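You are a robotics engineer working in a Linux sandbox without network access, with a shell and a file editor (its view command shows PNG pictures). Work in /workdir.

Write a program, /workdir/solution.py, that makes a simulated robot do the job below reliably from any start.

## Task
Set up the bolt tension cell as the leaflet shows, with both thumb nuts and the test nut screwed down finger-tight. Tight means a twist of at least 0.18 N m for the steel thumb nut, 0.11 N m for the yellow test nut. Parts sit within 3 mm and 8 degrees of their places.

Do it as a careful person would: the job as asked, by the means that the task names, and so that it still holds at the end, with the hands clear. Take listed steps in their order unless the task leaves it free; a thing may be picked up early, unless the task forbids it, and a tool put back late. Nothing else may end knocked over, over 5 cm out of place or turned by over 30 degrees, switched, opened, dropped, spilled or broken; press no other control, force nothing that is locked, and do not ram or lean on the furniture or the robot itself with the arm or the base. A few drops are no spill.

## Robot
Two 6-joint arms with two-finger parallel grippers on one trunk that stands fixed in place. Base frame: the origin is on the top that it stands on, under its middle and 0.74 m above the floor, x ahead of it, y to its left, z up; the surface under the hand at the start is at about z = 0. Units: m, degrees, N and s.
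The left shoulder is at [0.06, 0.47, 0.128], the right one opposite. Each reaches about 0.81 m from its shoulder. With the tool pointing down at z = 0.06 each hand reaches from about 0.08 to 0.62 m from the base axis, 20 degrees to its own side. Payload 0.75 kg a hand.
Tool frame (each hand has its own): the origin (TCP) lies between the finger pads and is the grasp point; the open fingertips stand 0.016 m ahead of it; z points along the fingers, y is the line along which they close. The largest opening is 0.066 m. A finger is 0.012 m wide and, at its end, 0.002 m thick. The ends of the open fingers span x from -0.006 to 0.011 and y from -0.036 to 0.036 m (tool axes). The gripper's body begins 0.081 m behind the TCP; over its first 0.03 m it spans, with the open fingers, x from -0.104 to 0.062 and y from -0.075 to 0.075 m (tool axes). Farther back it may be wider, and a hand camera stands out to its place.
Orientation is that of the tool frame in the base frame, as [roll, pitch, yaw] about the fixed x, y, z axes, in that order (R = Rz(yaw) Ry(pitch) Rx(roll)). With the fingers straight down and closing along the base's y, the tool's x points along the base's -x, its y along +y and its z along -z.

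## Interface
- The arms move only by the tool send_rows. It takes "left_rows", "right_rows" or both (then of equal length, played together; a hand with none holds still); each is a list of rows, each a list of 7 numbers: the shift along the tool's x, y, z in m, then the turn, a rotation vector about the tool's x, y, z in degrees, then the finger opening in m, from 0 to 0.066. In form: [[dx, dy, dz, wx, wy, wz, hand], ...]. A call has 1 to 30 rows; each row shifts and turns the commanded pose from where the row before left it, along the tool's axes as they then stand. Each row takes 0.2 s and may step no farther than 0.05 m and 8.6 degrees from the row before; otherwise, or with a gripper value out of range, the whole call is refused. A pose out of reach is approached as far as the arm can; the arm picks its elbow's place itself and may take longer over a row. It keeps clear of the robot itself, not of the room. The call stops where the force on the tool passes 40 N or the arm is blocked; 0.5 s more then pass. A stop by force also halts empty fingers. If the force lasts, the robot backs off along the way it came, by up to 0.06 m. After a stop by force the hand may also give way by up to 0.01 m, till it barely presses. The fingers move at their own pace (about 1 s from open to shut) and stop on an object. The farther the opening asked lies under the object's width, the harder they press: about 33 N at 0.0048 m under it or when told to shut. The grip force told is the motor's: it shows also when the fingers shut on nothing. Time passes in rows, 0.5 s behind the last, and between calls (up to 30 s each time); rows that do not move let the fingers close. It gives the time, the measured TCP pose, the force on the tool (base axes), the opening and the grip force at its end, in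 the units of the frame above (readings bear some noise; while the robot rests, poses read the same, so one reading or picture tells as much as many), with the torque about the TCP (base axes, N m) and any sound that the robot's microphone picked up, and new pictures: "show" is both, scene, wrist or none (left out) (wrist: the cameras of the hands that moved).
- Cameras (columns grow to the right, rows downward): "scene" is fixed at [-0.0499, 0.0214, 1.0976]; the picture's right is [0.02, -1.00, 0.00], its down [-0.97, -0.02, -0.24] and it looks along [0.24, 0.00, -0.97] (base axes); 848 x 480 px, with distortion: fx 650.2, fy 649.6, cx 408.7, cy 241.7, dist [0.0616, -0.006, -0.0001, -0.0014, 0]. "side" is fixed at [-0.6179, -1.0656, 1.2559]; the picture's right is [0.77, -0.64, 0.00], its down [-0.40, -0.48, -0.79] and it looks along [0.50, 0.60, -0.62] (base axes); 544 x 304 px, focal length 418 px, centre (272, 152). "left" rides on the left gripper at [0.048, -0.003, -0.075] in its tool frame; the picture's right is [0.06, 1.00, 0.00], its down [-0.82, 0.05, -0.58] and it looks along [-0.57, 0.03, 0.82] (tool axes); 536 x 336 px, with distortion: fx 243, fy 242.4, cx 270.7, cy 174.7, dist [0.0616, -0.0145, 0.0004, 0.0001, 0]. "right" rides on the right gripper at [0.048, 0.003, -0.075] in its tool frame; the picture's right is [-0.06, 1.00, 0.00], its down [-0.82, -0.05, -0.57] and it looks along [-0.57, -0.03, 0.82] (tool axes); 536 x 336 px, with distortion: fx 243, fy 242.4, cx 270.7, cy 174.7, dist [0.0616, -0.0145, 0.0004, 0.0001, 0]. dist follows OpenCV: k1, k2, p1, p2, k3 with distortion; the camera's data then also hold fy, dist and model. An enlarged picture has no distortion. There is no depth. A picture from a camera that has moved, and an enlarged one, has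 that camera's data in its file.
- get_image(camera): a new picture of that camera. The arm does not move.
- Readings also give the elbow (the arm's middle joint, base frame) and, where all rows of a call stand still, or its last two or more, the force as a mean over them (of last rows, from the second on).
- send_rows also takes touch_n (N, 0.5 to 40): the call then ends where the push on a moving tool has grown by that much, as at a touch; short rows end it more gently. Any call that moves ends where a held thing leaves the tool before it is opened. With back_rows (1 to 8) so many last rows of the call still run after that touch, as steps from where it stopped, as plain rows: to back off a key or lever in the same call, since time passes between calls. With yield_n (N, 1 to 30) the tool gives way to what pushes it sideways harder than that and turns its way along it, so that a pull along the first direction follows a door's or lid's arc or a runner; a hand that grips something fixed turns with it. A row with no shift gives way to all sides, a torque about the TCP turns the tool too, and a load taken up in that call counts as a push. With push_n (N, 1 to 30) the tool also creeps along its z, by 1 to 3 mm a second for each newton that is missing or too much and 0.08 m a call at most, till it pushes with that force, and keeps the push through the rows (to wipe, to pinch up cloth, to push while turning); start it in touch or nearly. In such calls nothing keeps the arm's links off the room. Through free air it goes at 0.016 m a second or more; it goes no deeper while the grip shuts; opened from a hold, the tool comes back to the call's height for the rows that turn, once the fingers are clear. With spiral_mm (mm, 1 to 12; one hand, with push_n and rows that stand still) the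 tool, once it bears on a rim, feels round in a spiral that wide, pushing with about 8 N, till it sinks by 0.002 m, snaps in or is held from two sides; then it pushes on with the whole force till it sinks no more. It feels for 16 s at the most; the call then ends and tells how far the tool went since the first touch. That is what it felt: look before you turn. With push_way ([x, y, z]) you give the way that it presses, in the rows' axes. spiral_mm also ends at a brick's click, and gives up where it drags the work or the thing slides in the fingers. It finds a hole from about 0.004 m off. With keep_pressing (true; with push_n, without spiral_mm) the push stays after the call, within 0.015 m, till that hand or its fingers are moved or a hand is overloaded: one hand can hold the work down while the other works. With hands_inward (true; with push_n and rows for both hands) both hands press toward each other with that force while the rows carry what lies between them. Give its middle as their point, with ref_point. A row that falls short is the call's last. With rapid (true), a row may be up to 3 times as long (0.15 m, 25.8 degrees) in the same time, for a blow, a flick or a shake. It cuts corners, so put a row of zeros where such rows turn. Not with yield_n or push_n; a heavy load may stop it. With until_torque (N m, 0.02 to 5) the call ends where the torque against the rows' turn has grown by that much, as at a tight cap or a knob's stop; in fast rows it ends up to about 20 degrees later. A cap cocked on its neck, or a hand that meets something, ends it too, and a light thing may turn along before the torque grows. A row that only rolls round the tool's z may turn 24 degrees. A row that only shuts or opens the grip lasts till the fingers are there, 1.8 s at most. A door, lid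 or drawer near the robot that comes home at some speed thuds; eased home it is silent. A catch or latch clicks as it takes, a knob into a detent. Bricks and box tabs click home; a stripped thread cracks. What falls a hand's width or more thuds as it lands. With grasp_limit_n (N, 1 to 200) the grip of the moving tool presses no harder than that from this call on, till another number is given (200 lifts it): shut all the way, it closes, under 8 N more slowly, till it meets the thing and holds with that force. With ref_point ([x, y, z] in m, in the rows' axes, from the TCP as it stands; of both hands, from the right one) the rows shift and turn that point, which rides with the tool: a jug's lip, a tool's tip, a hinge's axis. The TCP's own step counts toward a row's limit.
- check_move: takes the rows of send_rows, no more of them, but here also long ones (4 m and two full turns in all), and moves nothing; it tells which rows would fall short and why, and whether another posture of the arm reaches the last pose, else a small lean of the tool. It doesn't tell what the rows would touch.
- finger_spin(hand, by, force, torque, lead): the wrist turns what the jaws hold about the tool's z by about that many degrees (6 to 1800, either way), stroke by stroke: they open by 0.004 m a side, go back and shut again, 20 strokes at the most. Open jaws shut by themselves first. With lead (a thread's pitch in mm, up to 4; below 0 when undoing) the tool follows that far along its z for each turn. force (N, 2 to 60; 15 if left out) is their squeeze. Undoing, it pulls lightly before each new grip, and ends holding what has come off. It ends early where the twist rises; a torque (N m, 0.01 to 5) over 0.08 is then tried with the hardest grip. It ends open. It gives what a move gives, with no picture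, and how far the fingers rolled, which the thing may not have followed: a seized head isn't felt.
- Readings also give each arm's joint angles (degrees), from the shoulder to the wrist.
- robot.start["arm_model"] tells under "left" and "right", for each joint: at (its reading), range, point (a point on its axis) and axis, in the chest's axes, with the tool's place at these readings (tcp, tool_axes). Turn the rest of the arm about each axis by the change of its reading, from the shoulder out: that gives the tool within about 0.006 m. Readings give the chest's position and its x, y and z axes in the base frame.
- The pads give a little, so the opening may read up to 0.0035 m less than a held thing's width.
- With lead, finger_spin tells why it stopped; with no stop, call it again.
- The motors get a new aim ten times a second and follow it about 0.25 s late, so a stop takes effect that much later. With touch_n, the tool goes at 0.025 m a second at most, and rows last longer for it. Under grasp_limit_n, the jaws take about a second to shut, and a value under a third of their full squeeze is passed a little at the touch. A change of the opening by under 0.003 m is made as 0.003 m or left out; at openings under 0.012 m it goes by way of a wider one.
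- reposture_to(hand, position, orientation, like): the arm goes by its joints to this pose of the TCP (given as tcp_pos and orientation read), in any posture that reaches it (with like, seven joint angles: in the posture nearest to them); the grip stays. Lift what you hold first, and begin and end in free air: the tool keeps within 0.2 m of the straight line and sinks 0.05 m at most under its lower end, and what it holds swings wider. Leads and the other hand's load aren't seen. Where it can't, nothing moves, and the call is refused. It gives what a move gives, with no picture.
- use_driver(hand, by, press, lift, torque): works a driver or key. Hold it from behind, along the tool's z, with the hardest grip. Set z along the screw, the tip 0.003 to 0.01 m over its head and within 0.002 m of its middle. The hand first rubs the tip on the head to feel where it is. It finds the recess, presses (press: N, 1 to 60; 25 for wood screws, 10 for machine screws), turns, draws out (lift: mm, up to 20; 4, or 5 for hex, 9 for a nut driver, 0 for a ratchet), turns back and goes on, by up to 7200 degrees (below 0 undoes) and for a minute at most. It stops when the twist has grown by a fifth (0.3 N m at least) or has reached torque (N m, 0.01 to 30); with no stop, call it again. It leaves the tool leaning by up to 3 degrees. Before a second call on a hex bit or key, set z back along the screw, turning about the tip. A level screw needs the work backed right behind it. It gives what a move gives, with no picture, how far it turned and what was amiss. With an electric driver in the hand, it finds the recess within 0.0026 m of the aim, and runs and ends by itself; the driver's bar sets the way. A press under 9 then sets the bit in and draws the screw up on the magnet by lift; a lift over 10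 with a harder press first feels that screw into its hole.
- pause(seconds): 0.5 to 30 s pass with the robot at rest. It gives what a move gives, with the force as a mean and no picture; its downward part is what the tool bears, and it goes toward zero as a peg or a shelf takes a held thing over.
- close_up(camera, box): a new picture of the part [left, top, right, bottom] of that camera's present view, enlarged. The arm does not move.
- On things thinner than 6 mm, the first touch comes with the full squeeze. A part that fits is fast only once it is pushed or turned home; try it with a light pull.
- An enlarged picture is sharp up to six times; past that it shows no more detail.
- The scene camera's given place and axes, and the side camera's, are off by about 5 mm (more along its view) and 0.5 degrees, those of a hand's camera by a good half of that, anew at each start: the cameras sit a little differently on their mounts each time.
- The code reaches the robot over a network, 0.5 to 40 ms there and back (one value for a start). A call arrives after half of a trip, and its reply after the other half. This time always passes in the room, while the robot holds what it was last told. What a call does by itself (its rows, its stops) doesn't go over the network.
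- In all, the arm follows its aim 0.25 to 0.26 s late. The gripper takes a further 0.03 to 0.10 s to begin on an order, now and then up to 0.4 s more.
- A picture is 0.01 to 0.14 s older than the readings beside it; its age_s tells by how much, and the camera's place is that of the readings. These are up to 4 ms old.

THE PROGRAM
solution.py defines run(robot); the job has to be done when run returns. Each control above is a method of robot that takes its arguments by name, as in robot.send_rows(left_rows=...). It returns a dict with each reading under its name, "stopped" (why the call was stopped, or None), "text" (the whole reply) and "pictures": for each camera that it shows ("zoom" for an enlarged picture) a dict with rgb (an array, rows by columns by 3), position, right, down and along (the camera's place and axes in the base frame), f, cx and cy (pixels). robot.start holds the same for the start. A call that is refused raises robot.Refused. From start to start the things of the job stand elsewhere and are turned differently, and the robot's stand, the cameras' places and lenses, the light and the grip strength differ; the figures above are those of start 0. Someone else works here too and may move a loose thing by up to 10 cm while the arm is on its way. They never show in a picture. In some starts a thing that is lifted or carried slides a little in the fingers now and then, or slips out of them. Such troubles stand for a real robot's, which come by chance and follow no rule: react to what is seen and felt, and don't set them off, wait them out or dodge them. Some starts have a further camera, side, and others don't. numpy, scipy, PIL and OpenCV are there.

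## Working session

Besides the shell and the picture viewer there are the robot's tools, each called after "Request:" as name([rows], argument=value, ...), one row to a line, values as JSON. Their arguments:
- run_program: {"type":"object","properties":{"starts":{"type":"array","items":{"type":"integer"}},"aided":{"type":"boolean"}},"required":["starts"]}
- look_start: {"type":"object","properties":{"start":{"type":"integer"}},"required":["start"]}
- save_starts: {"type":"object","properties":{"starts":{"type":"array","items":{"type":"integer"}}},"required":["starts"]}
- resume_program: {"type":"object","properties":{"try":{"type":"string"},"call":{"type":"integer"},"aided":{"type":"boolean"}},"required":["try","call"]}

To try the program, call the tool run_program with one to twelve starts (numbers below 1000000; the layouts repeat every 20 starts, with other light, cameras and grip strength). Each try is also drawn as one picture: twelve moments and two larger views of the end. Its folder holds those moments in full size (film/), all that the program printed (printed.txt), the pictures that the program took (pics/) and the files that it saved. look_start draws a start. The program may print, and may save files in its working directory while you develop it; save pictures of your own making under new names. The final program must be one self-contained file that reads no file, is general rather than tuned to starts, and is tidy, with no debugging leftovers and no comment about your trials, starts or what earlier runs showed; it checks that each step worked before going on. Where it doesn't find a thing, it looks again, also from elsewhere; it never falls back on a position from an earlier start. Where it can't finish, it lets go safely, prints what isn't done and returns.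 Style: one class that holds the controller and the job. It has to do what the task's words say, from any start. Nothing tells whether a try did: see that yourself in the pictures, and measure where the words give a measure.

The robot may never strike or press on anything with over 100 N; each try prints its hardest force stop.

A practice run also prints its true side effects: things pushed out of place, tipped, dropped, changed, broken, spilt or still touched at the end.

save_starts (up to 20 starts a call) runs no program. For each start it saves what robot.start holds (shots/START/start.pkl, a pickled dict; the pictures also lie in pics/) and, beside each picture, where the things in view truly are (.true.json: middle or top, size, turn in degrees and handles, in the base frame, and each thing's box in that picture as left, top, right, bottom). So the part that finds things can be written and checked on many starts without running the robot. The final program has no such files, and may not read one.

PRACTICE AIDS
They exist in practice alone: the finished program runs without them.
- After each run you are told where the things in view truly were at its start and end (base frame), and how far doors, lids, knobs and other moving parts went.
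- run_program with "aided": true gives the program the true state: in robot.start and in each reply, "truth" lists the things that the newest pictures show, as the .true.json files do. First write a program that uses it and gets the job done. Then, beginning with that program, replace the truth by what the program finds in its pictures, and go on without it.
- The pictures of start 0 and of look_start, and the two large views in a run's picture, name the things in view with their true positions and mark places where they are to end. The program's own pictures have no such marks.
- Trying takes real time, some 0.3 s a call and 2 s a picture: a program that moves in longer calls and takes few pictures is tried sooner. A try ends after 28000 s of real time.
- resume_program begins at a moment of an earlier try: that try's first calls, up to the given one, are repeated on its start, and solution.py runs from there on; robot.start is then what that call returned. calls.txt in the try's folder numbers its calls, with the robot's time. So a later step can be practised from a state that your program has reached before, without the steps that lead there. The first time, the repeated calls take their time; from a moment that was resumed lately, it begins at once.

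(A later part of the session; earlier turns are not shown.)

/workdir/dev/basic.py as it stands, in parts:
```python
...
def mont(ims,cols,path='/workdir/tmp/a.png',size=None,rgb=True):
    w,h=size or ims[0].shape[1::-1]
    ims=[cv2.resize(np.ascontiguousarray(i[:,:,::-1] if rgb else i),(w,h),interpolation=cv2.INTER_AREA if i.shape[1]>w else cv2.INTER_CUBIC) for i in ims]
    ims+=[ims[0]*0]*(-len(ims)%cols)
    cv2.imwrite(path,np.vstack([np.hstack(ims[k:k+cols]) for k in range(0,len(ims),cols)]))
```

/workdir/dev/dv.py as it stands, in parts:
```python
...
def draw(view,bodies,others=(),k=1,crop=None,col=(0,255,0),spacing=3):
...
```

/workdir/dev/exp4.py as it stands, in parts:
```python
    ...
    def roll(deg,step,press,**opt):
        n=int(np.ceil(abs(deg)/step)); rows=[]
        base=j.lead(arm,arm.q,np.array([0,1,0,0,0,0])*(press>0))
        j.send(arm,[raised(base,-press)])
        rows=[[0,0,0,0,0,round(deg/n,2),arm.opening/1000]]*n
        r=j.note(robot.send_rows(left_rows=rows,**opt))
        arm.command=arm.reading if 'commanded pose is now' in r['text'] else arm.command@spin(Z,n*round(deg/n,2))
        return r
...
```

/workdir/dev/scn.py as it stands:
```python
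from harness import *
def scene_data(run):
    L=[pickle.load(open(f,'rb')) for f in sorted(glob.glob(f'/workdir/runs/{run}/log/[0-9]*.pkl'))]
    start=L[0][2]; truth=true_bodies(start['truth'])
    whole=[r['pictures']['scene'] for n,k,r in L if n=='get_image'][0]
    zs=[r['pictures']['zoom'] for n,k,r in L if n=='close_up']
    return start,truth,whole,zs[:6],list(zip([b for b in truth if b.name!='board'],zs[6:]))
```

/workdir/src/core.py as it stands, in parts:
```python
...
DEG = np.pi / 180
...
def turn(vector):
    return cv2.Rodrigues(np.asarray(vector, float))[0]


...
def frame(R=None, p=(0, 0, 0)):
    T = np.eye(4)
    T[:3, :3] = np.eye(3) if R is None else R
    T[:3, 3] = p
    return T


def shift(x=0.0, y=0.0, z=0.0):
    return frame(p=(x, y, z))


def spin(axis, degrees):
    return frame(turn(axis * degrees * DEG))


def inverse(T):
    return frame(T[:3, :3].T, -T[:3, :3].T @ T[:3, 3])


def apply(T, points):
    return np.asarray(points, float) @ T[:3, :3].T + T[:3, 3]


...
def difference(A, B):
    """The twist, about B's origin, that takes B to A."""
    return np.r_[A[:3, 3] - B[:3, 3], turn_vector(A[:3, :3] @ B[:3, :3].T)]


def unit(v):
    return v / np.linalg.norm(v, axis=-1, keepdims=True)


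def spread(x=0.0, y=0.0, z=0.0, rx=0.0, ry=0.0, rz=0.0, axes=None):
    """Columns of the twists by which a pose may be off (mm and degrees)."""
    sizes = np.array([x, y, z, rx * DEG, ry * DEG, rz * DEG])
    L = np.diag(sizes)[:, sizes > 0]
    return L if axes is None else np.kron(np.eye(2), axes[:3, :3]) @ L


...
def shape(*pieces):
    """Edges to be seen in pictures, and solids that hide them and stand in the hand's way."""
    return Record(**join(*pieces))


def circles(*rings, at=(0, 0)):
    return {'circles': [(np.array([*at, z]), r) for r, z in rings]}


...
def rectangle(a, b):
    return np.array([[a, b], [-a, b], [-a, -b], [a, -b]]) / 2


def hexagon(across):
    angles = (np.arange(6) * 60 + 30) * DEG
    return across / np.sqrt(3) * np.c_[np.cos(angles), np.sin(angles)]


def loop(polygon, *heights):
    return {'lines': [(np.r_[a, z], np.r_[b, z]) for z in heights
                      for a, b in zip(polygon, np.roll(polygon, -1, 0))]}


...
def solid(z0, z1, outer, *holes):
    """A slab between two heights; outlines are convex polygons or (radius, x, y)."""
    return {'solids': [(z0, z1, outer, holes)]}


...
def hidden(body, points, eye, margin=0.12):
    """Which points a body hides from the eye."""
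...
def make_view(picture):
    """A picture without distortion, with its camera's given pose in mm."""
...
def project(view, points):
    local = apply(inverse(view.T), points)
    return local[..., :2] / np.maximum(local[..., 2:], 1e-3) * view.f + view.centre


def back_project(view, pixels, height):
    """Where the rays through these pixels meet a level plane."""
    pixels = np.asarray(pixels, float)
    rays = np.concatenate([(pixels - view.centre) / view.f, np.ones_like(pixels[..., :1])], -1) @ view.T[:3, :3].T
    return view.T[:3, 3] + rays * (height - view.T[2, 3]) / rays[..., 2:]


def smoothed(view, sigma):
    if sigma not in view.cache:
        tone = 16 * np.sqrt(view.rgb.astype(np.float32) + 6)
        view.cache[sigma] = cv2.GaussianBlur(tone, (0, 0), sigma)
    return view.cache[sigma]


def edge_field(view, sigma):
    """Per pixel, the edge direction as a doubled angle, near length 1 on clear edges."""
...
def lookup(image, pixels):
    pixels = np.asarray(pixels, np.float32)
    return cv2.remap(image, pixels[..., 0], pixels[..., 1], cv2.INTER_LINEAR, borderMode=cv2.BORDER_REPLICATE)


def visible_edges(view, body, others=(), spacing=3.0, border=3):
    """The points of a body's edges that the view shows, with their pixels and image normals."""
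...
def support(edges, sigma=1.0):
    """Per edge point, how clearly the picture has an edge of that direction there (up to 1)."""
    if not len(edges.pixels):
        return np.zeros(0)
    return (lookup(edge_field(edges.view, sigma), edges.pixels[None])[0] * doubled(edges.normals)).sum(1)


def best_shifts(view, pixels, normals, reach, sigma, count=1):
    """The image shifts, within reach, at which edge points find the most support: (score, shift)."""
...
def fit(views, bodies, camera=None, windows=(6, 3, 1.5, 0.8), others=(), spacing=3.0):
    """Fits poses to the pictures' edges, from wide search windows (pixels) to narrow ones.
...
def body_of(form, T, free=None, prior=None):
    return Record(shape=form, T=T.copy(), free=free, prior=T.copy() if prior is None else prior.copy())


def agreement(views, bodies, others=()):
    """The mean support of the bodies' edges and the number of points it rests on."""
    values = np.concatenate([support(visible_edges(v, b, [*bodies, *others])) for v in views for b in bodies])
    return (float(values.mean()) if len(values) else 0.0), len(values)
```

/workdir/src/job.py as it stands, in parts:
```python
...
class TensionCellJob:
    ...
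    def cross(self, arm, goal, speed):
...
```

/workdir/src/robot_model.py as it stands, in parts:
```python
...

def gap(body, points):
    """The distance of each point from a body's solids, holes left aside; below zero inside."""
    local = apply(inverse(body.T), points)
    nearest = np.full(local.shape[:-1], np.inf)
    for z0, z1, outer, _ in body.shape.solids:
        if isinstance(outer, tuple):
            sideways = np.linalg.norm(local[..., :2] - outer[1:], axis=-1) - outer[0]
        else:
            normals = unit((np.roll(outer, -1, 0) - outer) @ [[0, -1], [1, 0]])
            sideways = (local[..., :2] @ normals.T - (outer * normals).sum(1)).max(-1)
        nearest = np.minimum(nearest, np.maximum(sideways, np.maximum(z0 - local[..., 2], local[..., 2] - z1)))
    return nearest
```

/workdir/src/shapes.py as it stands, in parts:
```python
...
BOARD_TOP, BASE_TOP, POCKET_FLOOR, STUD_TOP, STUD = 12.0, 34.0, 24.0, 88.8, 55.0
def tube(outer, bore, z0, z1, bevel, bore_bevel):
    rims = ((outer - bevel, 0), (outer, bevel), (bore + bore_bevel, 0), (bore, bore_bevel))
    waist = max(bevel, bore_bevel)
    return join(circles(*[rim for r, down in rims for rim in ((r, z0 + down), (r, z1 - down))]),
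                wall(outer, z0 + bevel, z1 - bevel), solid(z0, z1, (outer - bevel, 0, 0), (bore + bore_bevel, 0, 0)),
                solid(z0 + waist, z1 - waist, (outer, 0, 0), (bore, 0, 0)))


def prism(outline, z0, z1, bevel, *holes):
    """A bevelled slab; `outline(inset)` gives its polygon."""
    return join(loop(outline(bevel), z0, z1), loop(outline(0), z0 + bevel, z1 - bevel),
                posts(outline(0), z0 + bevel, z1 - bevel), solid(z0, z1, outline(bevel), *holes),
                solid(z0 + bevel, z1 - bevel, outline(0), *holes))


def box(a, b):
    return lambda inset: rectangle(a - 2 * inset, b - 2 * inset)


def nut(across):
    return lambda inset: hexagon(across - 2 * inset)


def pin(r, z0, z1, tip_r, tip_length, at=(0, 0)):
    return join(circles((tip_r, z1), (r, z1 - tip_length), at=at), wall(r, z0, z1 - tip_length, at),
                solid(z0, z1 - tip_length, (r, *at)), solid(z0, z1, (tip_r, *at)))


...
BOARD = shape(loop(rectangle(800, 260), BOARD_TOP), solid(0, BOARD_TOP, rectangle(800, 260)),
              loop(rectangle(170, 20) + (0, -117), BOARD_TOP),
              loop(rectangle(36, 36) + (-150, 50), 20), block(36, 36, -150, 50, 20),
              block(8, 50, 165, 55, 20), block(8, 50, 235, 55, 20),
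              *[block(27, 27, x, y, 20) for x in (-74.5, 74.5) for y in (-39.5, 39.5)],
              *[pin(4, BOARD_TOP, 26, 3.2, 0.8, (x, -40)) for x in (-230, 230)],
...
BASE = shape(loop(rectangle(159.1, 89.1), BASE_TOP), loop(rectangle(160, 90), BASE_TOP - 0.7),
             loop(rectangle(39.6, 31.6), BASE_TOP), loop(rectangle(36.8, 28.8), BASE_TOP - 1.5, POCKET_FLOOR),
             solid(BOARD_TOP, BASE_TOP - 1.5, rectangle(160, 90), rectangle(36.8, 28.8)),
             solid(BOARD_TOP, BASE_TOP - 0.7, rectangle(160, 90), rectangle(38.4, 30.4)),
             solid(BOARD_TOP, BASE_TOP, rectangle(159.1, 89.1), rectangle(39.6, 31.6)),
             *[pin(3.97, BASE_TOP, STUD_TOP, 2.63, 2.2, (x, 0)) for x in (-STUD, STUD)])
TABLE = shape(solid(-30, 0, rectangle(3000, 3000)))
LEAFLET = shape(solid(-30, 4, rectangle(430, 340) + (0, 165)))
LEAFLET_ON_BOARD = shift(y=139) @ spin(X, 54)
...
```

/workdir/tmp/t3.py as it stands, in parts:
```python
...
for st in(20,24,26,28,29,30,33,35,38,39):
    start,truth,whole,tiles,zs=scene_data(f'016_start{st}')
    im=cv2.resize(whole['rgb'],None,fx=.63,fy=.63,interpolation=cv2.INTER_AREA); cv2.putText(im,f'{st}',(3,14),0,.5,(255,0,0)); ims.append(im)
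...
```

View /workdir/tmp/a.png

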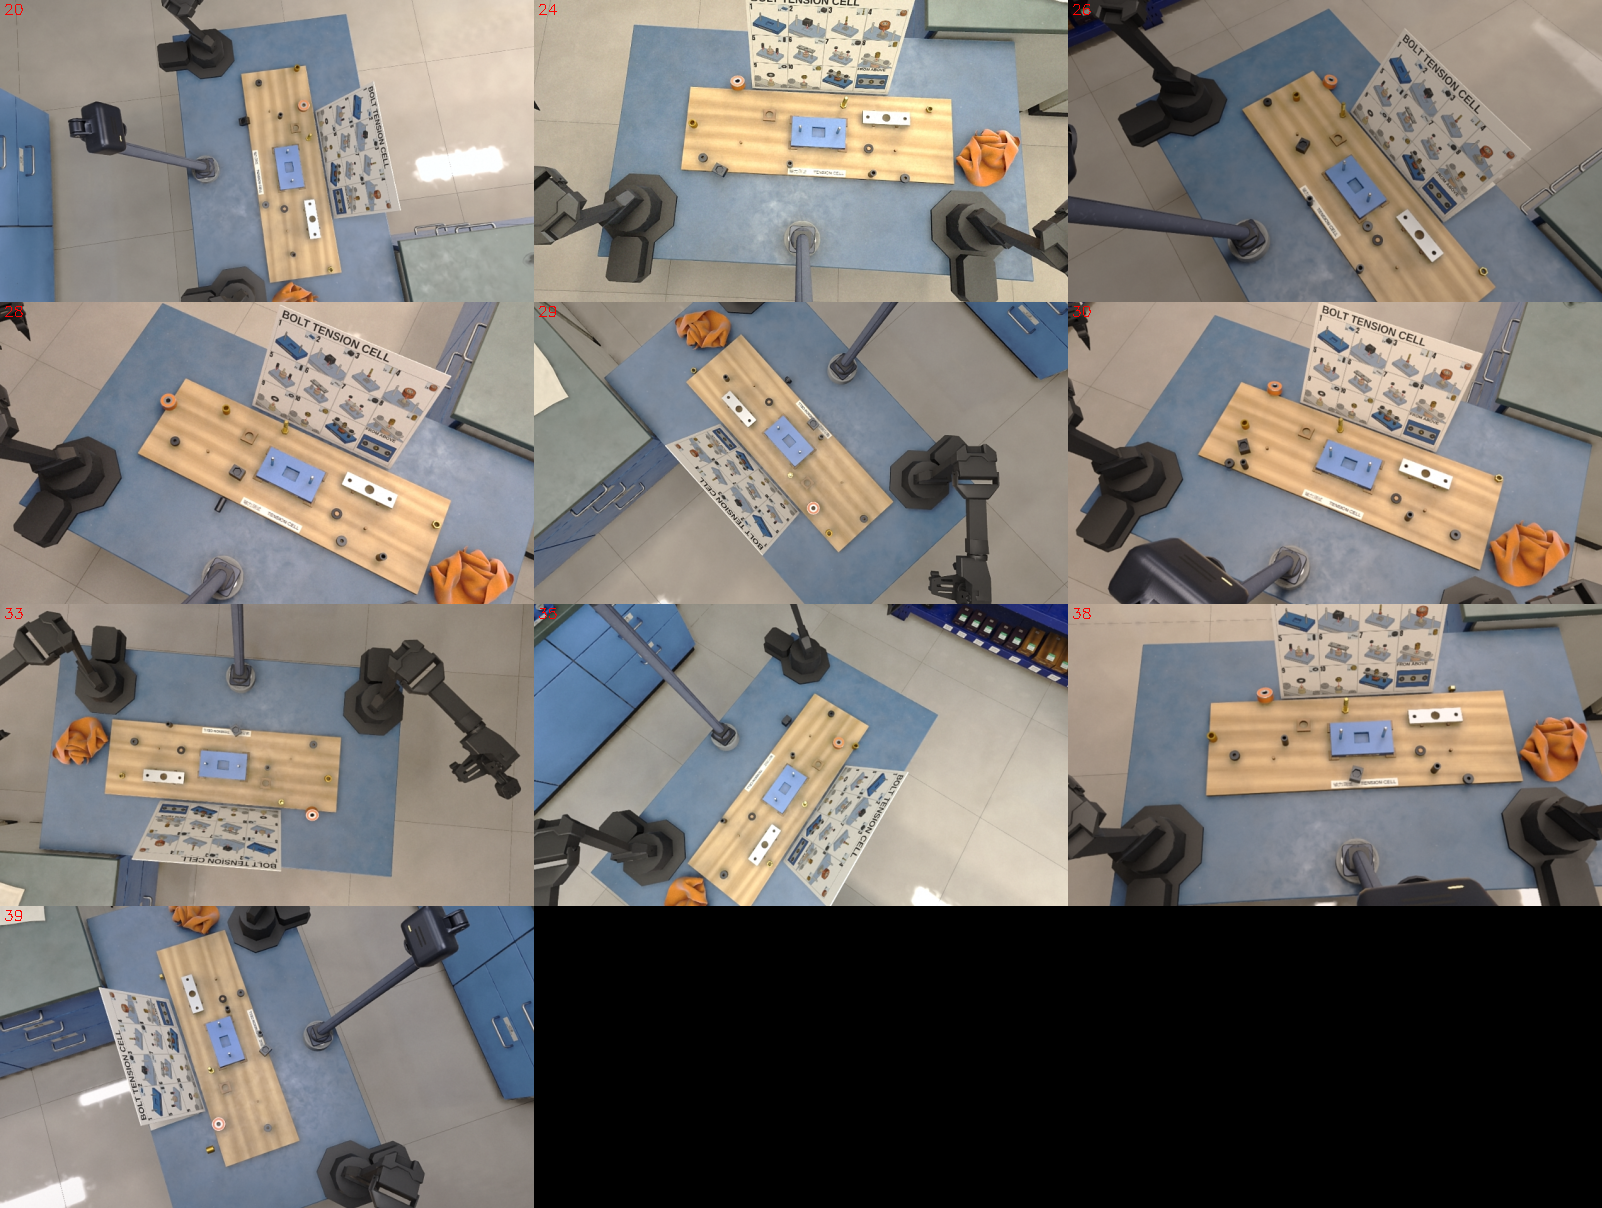

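```bash
cd /workdir && cat > src/finder.py <<'EOF'
from core import *
from shapes import *
from robot_model import *

# ------------------------------------------------------------------ finding things in pictures


def crop_box(whole, focus, across):
    """The part of a view that shows about `across` mm, top to bottom, around a point."""
    half = whole.size / 2 * np.clip(across * whole.f / np.linalg.norm(focus - whole.T[:3, 3]) / whole.size[1], 1 / 6, 1)
    middle = np.clip(project(whole, focus), half, whole.size - half)
    return np.r_[middle - half, middle + half].tolist()


def blank(view, rgb, f, centre, T):
    return Record(rgb=rgb, f=f, centre=centre, size=np.array(rgb.shape[1::-1]), T=T, shadow=None, only=None, cache={})


def from_above(view):
    """The table as if seen from far above, 2 mm to a pixel, with the point that each pixel shows."""
    eye = frame(np.array([[0, -1.0, 0], [-1, 0, 0], [0, 0, -1]]), (300, 0, 1e5))
    top = blank(view, np.zeros((320, 680, 3)), 5e4, np.array([340.0, 160]), eye)
    top.points = back_project(top, np.dstack(np.meshgrid(*map(np.arange, top.size))), BOARD_TOP)
    pixels = project(view, top.points)
    top.rgb = lookup(view.rgb, pixels)
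    top.seen = ((pixels > 0) & (pixels < view.size)).all(2)
    return top


def reduced(view, scale):
    rgb = cv2.resize(view.rgb, None, fx=scale, fy=scale, interpolation=cv2.INTER_AREA)
    return blank(view, rgb, view.f * scale, (view.centre + 0.5) * scale - 0.5, view.T)


def search_board(view):
    """The rough pose of the board with the base on it."""
    top, trials = from_above(view), []
    for yaw in np.arange(-120, -59, 1.0):
        T = shift(300) @ spin(Z, yaw)
        edges = [visible_edges(top, body_of(form, T)) for form in (BOARD, BASE)]
        score, (u, v) = best_shifts(top, np.vstack([e.pixels for e in edges]), np.vstack([e.normals for e in edges]), 120, 2.0)[0]
        trials.append((score, yaw, shift(-2 * v, -2 * u) @ T))
    return max(trials)[2]


def blobs(view, board, cover):
    """Points where something small stands out from its surroundings, the likeliest first."""
    top = from_above(view)
    tone = np.clip(smoothed(top, 0.7), 0, 255).astype(np.uint8)
    odd = np.linalg.norm(tone.astype(np.float32) - cv2.medianBlur(tone, 41), axis=2) * top.seen
    odd = cv2.GaussianBlur(np.minimum(odd, 70), (0, 0), 2.5) - 0.5 * cv2.GaussianBlur(np.minimum(odd, 70), (0, 0), 12)
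    rows, columns = np.nonzero((odd == cv2.dilate(odd, np.ones((13, 13)))) & (odd > 5) & top.seen)
    points = top.points[rows, columns]
    rank = odd[rows, columns] / (1 + np.maximum(gap(board, points) - 40, 0) / 25)
    for body in cover:
        rank[hidden(body, points + 25 * Z, view.T[:3, 3])] *= 0.15
    return points[np.argsort(-rank)]


def resting_height(kind, T, ground):
    """How high a part's middle is when it is lowered in this pose till it touches something."""
    points = apply(T, kind.hull)
    floor = np.zeros(len(points))
    for body in ground:
        local = apply(inverse(body.T), points)
        for z0, z1, outer, holes in body.shape.solids:
            over = (outside(outer, local) < -1.5) & np.all([outside(h, local) > 1.5 for h in holes], 0)
            floor[over] = np.maximum(floor[over], (points[:, 2] + (z1 - local[:, 2]) * body.T[2, 2])[over])
    return T[2, 3] + (floor - points[:, 2]).max()


def at_rest(kind, T, eye, ground):
    """The pose moved along the line of sight to where it rests."""
    T, height = T.copy(), 0
    for _ in range(3):
        T[:3, 3] += (T[:3, 3] - eye) * (height - T[2, 3]) / (T[2, 3] - eye[2])
        height = max(height, resting_height(kind, T, ground))
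    T[2, 3] = height
    return T


def ways_to_lie(kind, board, point):
    """Orientations that a part may have here: on any of its faces, or tipped over the board's edge."""
    ways = [spin(Z, yaw) @ face for face, yaws in kind.faces for yaw in yaws]
    local = apply(inverse(board.T), point)
    for axis, beyond in ((-X * np.sign(local[1]), abs(local[1]) - 130), (Y * np.sign(local[0]), abs(local[0]) - 400)):
        if -10 < beyond < kind.radius + 10:
            ways += [spin(board.T[:3, :3] @ axis, lean) @ spin(Z, yaw) for lean in (15, 30) for yaw in kind.faces[0][1]]
    return ways


def mute(view, bodies, sigma):
    """Takes the edges of known things out of a view's edge field."""
    mask = np.zeros(view.rgb.shape[:2], np.uint8)
    for body in bodies:
        column, row = np.rint(visible_edges(view, body, bodies, 1.0).pixels).astype(int).T
        mask[row, column] = 1
    edge_field(view, sigma)[cv2.dilate(mask, np.ones((5, 5))) > 0] = 0


def warmth(view, points):
    """How yellow or orange the picture is within the outline of these points."""
    mask = np.zeros(view.rgb.shape[:2], np.uint8)
    cv2.fillConvexPoly(mask, cv2.convexHull(project(view, points).astype(np.int32)), 1)
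    red, _, blue = view.rgb[mask > 0].astype(float).T
    return np.percentile((red - blue) / (red + blue + 10), [30, 70]) if len(red) else np.zeros(2)


def recognise(view, point, kinds, ground, wood):
    """The part that best explains the edges near a point, or None. `ground` starts with the board."""
    eye = view.T[:3, 3]
    sharpness = view.f / np.linalg.norm(point - eye)
    coarse = reduced(view, min(1.5 / sharpness, 1))
    mute(coarse, ground, 1.0)
    mute(view, ground, 1.0)
    near = [b for b in ground if gap(b, point + 10 * Z) < 120]
    guesses = []
    for kind in kinds:
        found = []
        for way in ways_to_lie(kind, ground[0], point):
            body = body_of(kind.shape, frame(way[:3, :3], point + (eye - point) * 12 / eye[2]))
            edges = visible_edges(coarse, body)
            if len(edges.pixels) > 12:
                score, move = best_shifts(coarse, edges.pixels, edges.normals, 1.5 * (8 + kind.radius), 1.0)[0]
                body.T[:3, 3] = back_project(coarse, project(coarse, body.T[:3, 3]) + move, body.T[2, 3])
                found.append(((score - 0.15) * len(edges.pixels) ** 0.5, len(found), kind, body.T))
        guesses += sorted(found, reverse=True)[:3]
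    best = None
    for _, _, kind, T in sorted(guesses, key=lambda g: -g[0])[:10]:
        part = body_of(kind.shape, at_rest(kind, T, eye, near), spread(2, 2, 0, 6, 6, 8))
        low, high = warmth(view, apply(part.T, kind.hull)) - wood
        if high < 0.03 if kind.warm else low > -0.08:
            continue
        fit([view], [part], None, sharpness * np.array([1.3, 0.8, 0.45, 0.3]), near)
        part.kind, part.T = kind, at_rest(kind, levelled(kind, part.T), eye, near)
        values = support(visible_edges(view, part, near))
        part.match = values.mean() if len(values) > 20 else 0
        part.score = (part.match - 0.25) * (len(values) / sharpness) ** 0.5
        if best is None or part.score > best.score:
            best = part
    return best


def levelled(kind, T):
    """The pose set flat on the face that it nearly rests on, if there is one."""
    up = T[2, :3]
    ups = [face[2, :3] for face, _ in kind.faces]
    options = [turn(Z * a * DEG) @ u for u in ups for a in range(0, 360, kind.step)]
    if kind.step <= 15:
        options = [np.r_[unit(up[:2] + 1e-9) * np.hypot(*u[:2]), u[2]] for u in ups]
    if kind.flips:
        options += [-u for u in options]
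    flat = max(options, key=lambda u: u @ up)
    return T @ frame(turn(np.cross(flat, up))) if flat @ up > np.cos(6 * DEG) else T
EOF
python3 - <<'EOF'
s=open('src/robot_model.py').read()
a=s.index("def gap(body")
s=s[:a]+'''def outside(outline, points):
    """How far points lie outside an outline, seen along z."""
    if isinstance(outline, tuple):
        return np.hypot(points[..., 0] - outline[1], points[..., 1] - outline[2]) - outline[0]
    normals = unit((np.roll(outline, -1, 0) - outline) @ [[0, -1], [1, 0]])
    return (points[..., :2] @ normals.T - (outline * normals).sum(1)).max(-1)


def gap(body, points):
    """The distance of each point from a body's solids, holes left aside; below zero inside."""
    local = apply(inverse(body.T), points)
    return np.min([np.maximum(outside(outer, local), np.maximum(z0 - local[..., 2], local[..., 2] - z1))
                   for z0, z1, outer, _ in body.shape.solids], 0)
'''
open('src/robot_model.py','w').write(s)
s=open('src/shapes.py').read()
a=s.index('LEAFLET = shape')
s=s[:a]+'''LEAFLET = shape(loop(rectangle(420, 326) + (0, 163), 0), solid(-30, -0.1, rectangle(420, 326) + (0, 163)))
LEAFLET_ON_BOARD = shift(y=139, z=1) @ spin(X, 54)


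def part_kind(name, form, mass, grips, depth, step=15, flips=True, warm=False, sides=((0, 90),)):
    """`grips` are (turn, width) across it, `depth` is how far the fingertips go below its top, `step`
    the turn after which it looks the same, `flips` whether either end may be up, `warm` whether it is
    yellow or orange, and `sides` the (turn, tip) after which it lies on its side."""
    hull = np.array([(*p, z) for z0, z1, outer, holes in form.solids for z in (z0, z1)
                     for outline in (outer, *holes) for p in points_along(outline)])
    faces = [(np.eye(4), range(0, step, 15 if step == 15 else 6))]
    faces += [(spin(Y, tip) @ spin(Z, turned), range(0, 180 if flips else 360, 10)) for turned, tip in sides]
    faces += [(spin(Y, 180), faces[0][1])] * (not flips and name != 'bolt')
    return Record(name=name, shape=form, hull=hull, height=np.ptp(hull[:, 2]), radius=np.linalg.norm(hull, axis=1).max(),
                  lever=np.abs(hull[:, :2]).max() if step > 15 else 3, mass=mass, grips=grips, depth=depth, step=step,
                  flips=flips, warm=warm, faces=faces)


def points_along(outline):
    if isinstance(outline, tuple):
        angles = np.arange(16) * np.pi / 8
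        return outline[0] * np.c_[np.cos(angles), np.sin(angles)] + outline[1:]
    return np.vstack([np.linspace(a, b, 1 + int(np.linalg.norm(b - a) / 5), endpoint=False)
                      for a, b in zip(outline, np.roll(outline, -1, 0))])


def all_round(width, step=15, first=0):
    return [(yaw, width) for yaw in range(first, 360, step)]


HOLDER = part_kind('holder', shape(prism(box(36, 28), -12, 12, 0.55, hexagon(21)), loop(hexagon(21), 12),
                                   loop(hexagon(18.8), 10.7), solid(-12, 4, rectangle(30, 26))),
                   0.17, all_round(28, 180) + all_round(36, 180, 90), 8.5, 180, False, sides=((0, 90), (90, 90)))
BOLT = part_kind('bolt', shape(prism(nut(18), -33.8, -26.2, 0.7), pin(5.85, -26.2, 33.8, 4.3, 2.4), circles((5.85, -26.2))),
                 0.07, all_round(12), 36, 60, False, True, ((0, 93),))
RING = part_kind('ring', shape(tube(21.7, 6.55, -11.1, 11.1, 0.9, 1.0),
                               circles((12.8, 11.2), (19.85, 11.2), (21.75, 7.8), (21.75, -7.8))),
                 0.23, all_round(43.4), 14, warm=True)
SLEEVE = part_kind('sleeve', shape(tube(8.95, 4.55, -18.6, 18.6, 0.6, 0.85)), 0.05, all_round(18), 16)
PLATE = part_kind('plate', shape(prism(box(140, 40), -5, 5, 0.45, (12.3, 0, 0), (5.3, STUD, 0), (5.3, -STUD, 0)),
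                                 circles((12.3, 5), (11.5, 4)),
                                 *[circles((5.3, 5), (4.45, 4), at=(x, 0)) for x in (-STUD, STUD)]),
                  0.4, all_round(40, 180), 8, 180, sides=())
THUMB_NUT = part_kind('thumb nut', shape(tube(13.05, 4.22, -3.5, 7.55, 0.6, 0.38), tube(7.5, 4.22, -7.55, -3.5, 0.4, 0.38)),
                      0.04, all_round(26), 10, flips=False)
BUSH = part_kind('bush', shape(tube(10.95, 6.55, -12.1, 12.1, 0.6, 1.0)), 0.05, all_round(22), 8, warm=True)
WASHER = part_kind('washer', shape(tube(13.68, 6.52, -2.05, 2.05, 0.48, 0.45)), 0.01, all_round(27.4), 6.5, sides=())
TEST_NUT = part_kind('test nut', shape(prism(nut(18), -5.4, 5.4, 0.55, (6.95, 0, 0)), circles((6.95, 5.4), (6.95, -5.4))),
                     0.02, all_round(18, 60, 30), 8, 60, warm=True)
KINDS = {k.name: k for k in (HOLDER, BOLT, RING, SLEEVE, PLATE, THUMB_NUT, BUSH, WASHER, TEST_NUT)}
'''
s=s.replace("loop(rectangle(36, 36) + (-150, 50), 20), block","loop(rectangle(36, 36) + (-150, 50), 20), circles((11.5, 20), at=(-150, 50)), block")
open('src/shapes.py','w').write(s)
EOF
cat > tmp/t4.py <<'EOF'
from scn import *
from finder import *
ims=[]
for st in(20,24,26,28,29,30,33,35,38,39):
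    start,truth,whole,tiles,zs=scene_data(f'016_start{st}')
    t0=time.time()
    v=make_view(whole); T=search_board(v)
    board=body_of(BOARD,T,spread(8,8,0,0,0,1.5)); base=body_of(BASE,T)
    fit([v],[board],None,(4,2.5))
    cam=body_of(None,v.T,spread(5,5,8,.5,.5,.5)); given=v.T.copy()
    board=body_of(shape(vars(BOARD),vars(BASE)),board.T,spread(30,30,0,0,0,3))
    fit([v],[board],cam,(3,1.8,1.1,.8))
    leaf=body_of(LEAFLET,board.T@LEAFLET_ON_BOARD,spread(8,20,0,0,0,1.5)); fit([v],[leaf],None,(10,6,3,1.5))
    tb=[b for b in truth if b.name=='board'][0]
    P=blobs(v,board,[leaf])
    fix=board.T@inverse(tb.T)
    ranks=[]
    for b in truth:
        if b.name in('board','base'): continue
        p=back_project(v,project(v,apply(fix,b.T[:3,3])),12); d=np.linalg.norm(P-p,axis=1)
        k=np.nonzero(d<KINDS[b.name].radius+5)[0]
        ranks.append(int(k[0]) if len(k) else -1)
    print(st,difference(board.T,tb.T)*K,round(agreement([v],[board])[0],2),'leaf',difference(leaf.T,leaf.prior)[:2],round(agreement([v],[leaf])[0],2),ranks,len(P),round(time.time()-t0,1))
    if st in(20,29,35,38):
        im=draw(v,[board,leaf])
        for k,p in enumerate(P[:40]): cv2.putText(im,str(k),tuple(project(v,p).astype(int)),0,.35,(255,0,255))
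        ims.append(im)
mont(ims,2)
EOF
./py tmp/t4.py
```

```text
20 [-7.58 -4.02  0.    0.    0.   -0.15] 0.77 leaf [-37.53  -0.59] 0.48 [4, 20, 21, 1, 2, 8, 3, 12, 0, 11, 16] 213 1.6
24 [-0.95 -1.99  0.    0.    0.   -0.35] 0.77 leaf [-2.39 -1.58] 0.71 [23, 17, 11, 7, 3, 12, 2, 5, 1, 9, 4] 252 1.7
26 [ 0.44 -8.87  0.    0.    0.   -0.49] 0.77 leaf [-2.13 -1.26] 0.4 [2, 4, 6, 9, 5, 10, 0, 8, 1, 18, 20] 213 1.6
28 [ 3.87 -6.67  0.    0.    0.   -0.58] 0.81 leaf [  0.89 -19.98] 0.46 [6, 10, 13, 20, 1, 15, 2, 5, 0, 4, 14] 225 1.7
29 [2.56 0.43 0.   0.   0.   0.13] 0.79 leaf [-38.62  -0.57] 0.55 [19, 27, 15, 11, 0, 6, 8, 5, 1, 2, 10] 225 1.6
30 [ 5.8  -1.41  0.    0.    0.    0.03] 0.81 leaf [-0.59 -0.38] 0.54 [4, 8, 7, 11, 3, 16, 1, 5, 14, 0, 12] 242 1.7
33 [ 3.85 -0.81  0.    0.    0.   -0.2 ] 0.75 leaf [-38.75  -0.13] 0.53 [21, 29, 6, 11, 1, 7, 9, 4, 3, 0, 10] 231 1.6
35 [3.16 1.58 0.   0.   0.   0.12] 0.77 leaf [-38.56   1.32] 0.52 [6, 43, 20, 5, 4, 12, 2, 9, 1, 0, 33] 215 1.6
38 [-3.01 -1.05  0.    0.    0.    0.05] 0.8 leaf [-1.24 -2.13] 0.69 [27, 19, 7, 2, 5, 12, 1, 4, 0, 10, 6] 235 1.7
39 [-0.07  1.41  0.    0.    0.    0.08] 0.73 leaf [-36.97  -5.09] 0.49 [22, 23, 14, 11, 2, 8, 0, 4, 12, 1, 5] 223 1.6
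```

View /workdir/tmp/a.png

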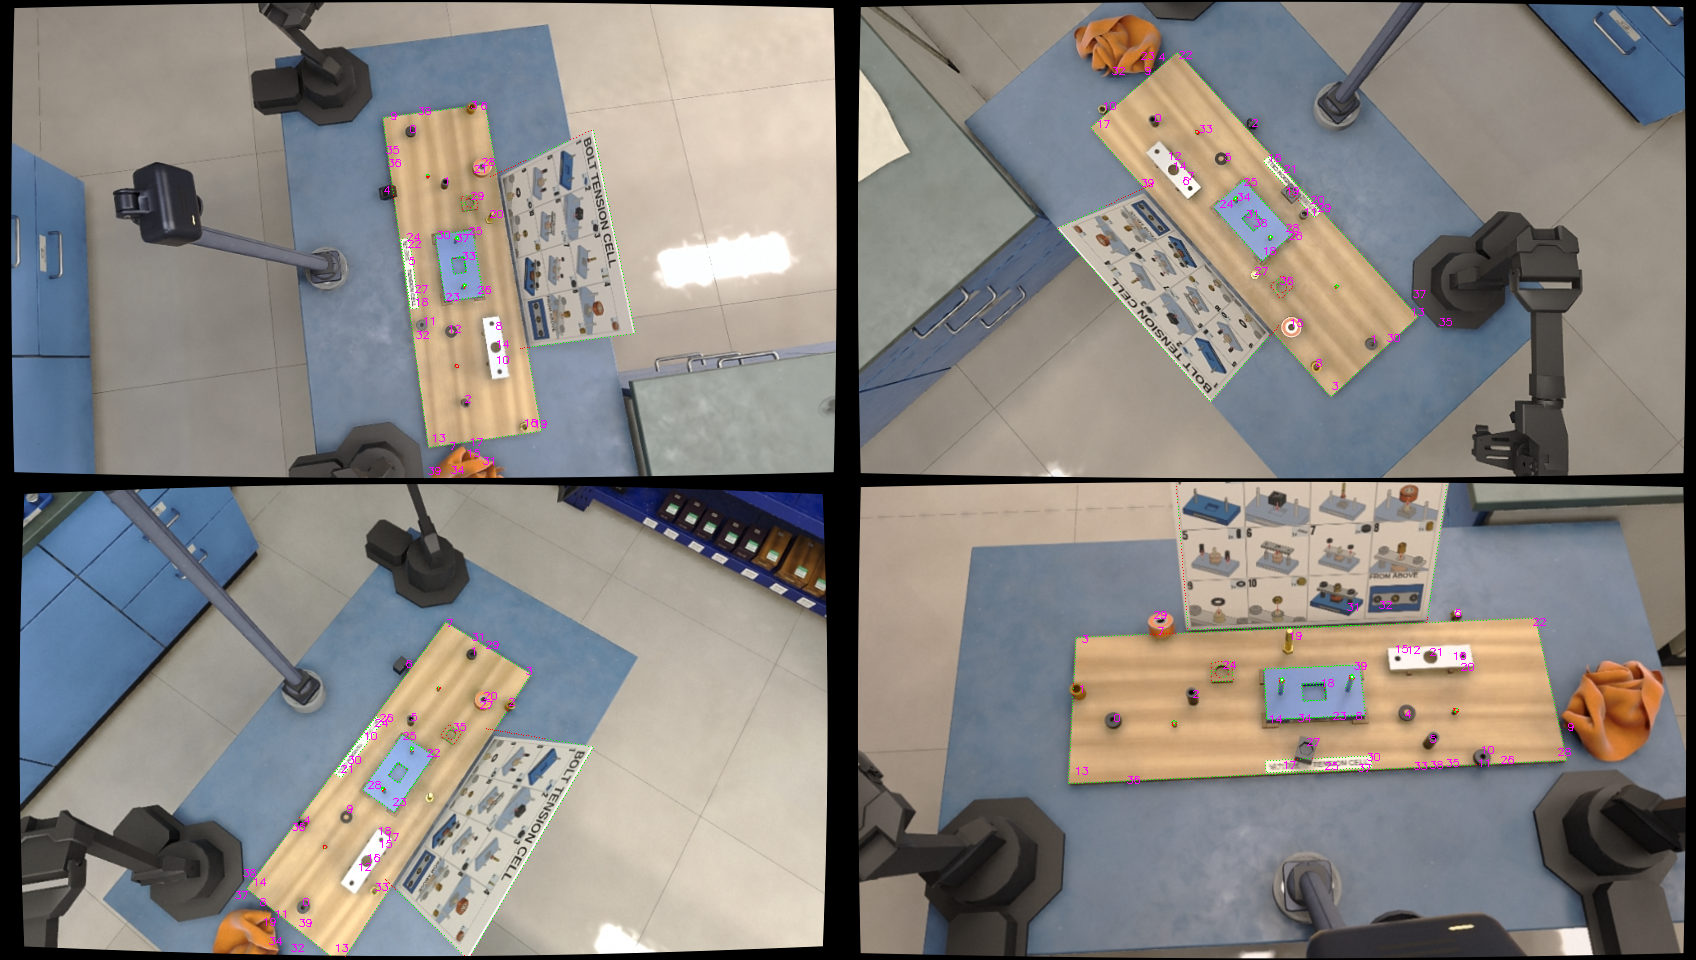

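```bash
cd /workdir && sed -i 's/LEAFLET = shape(loop(rectangle(420, 326) + (0, 163), 0), solid(-30, -0.1, rectangle(420, 326) + (0, 163)))/LEAFLET = shape(loop(rectangle(420, 297) + (0, 148.5), 0), solid(-30, -0.1, rectangle(420, 297) + (0, 148.5)))/; s/shift(y=139, z=1) @ spin(X, 54)/shift(y=139, z=1) @ spin(X, 63)/' src/shapes.py && cat > tmp/t5.py <<'EOF'
from scn import *
from finder import *
ims=[]
for st in(20,24,26,28,29,30,33,35,38,39):
    start,truth,whole,tiles,zs=scene_data(f'016_start{st}')
    v=make_view(whole); tb=[b for b in truth if b.name=='board'][0]
    cam=body_of(None,v.T,spread(5,5,8,.5,.5,.5))
    board=body_of(shape(vars(BOARD),vars(BASE)),tb.T)
    fit([v],[board],cam,(6,4,3,1.8,1.1,.8))
    leaf=body_of(LEAFLET,board.T@LEAFLET_ON_BOARD,spread(8,20,0,0,3,1.5)); fit([v],[leaf],None,(8,5,3,1.5))
    print(st,difference(leaf.T,leaf.prior)*K,round(agreement([v],[leaf])[0],2))
    if st in(20,26): ims.append(draw(v,[board,leaf]))
mont(ims,2)
EOF
./py tmp/t5.py
```

```text
20 [-1.93 -1.15  0.   -0.01  3.75  0.79] 0.74
24 [ 0.71 -0.6   0.    0.01  2.01  0.39] 0.9
26 [-1.14 -1.48  0.   -0.02  5.06  1.49] 0.63
28 [  4.78 -22.89  -0.     0.03   6.3   -0.65] 0.73
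29 [-1.03 -0.   -0.    0.04  4.52 -0.04] 0.88
30 [ 2.03 -1.89  0.    0.04  7.01 -0.11] 0.8
33 [-1.03 -0.22  0.    0.04  4.69 -0.07] 0.87
35 [-2.64 -2.34 -0.   -0.03  4.32  1.19] 0.79
38 [ 0.42  0.55  0.    0.01  1.47 -0.27] 0.79
39 [ 1.54 -8.4   0.    0.03  4.53  0.15] 0.85
```

```bash
cd /workdir && wc -l src/*.py dev/*.py && cat solution.py
```

```text
  350 src/core.py
  154 src/finder.py
  448 src/job.py
  145 src/robot_model.py
  105 src/shapes.py
   68 dev/basic.py
   46 dev/calfit.py
   48 dev/dims.py
   29 dev/dv.py
   41 dev/exp1.py
   21 dev/exp2.py
   17 dev/exp3.py
   39 dev/exp4.py
   15 dev/exp5.py
   18 dev/fing.py
   42 dev/fing2.py
   70 dev/harness.py
   26 dev/jdata.py
   15 dev/plot.py
   54 dev/regress.py
    7 dev/scn.py
    9 dev/show.py
 1767 total
import sys,os
os.environ['OMP_NUM_THREADS']='1'
sys.path[:0]=['/workdir/dev','/workdir/src']
def run(robot):
    import harness,exp5
    exp5.main(harness.Logger(robot))
```

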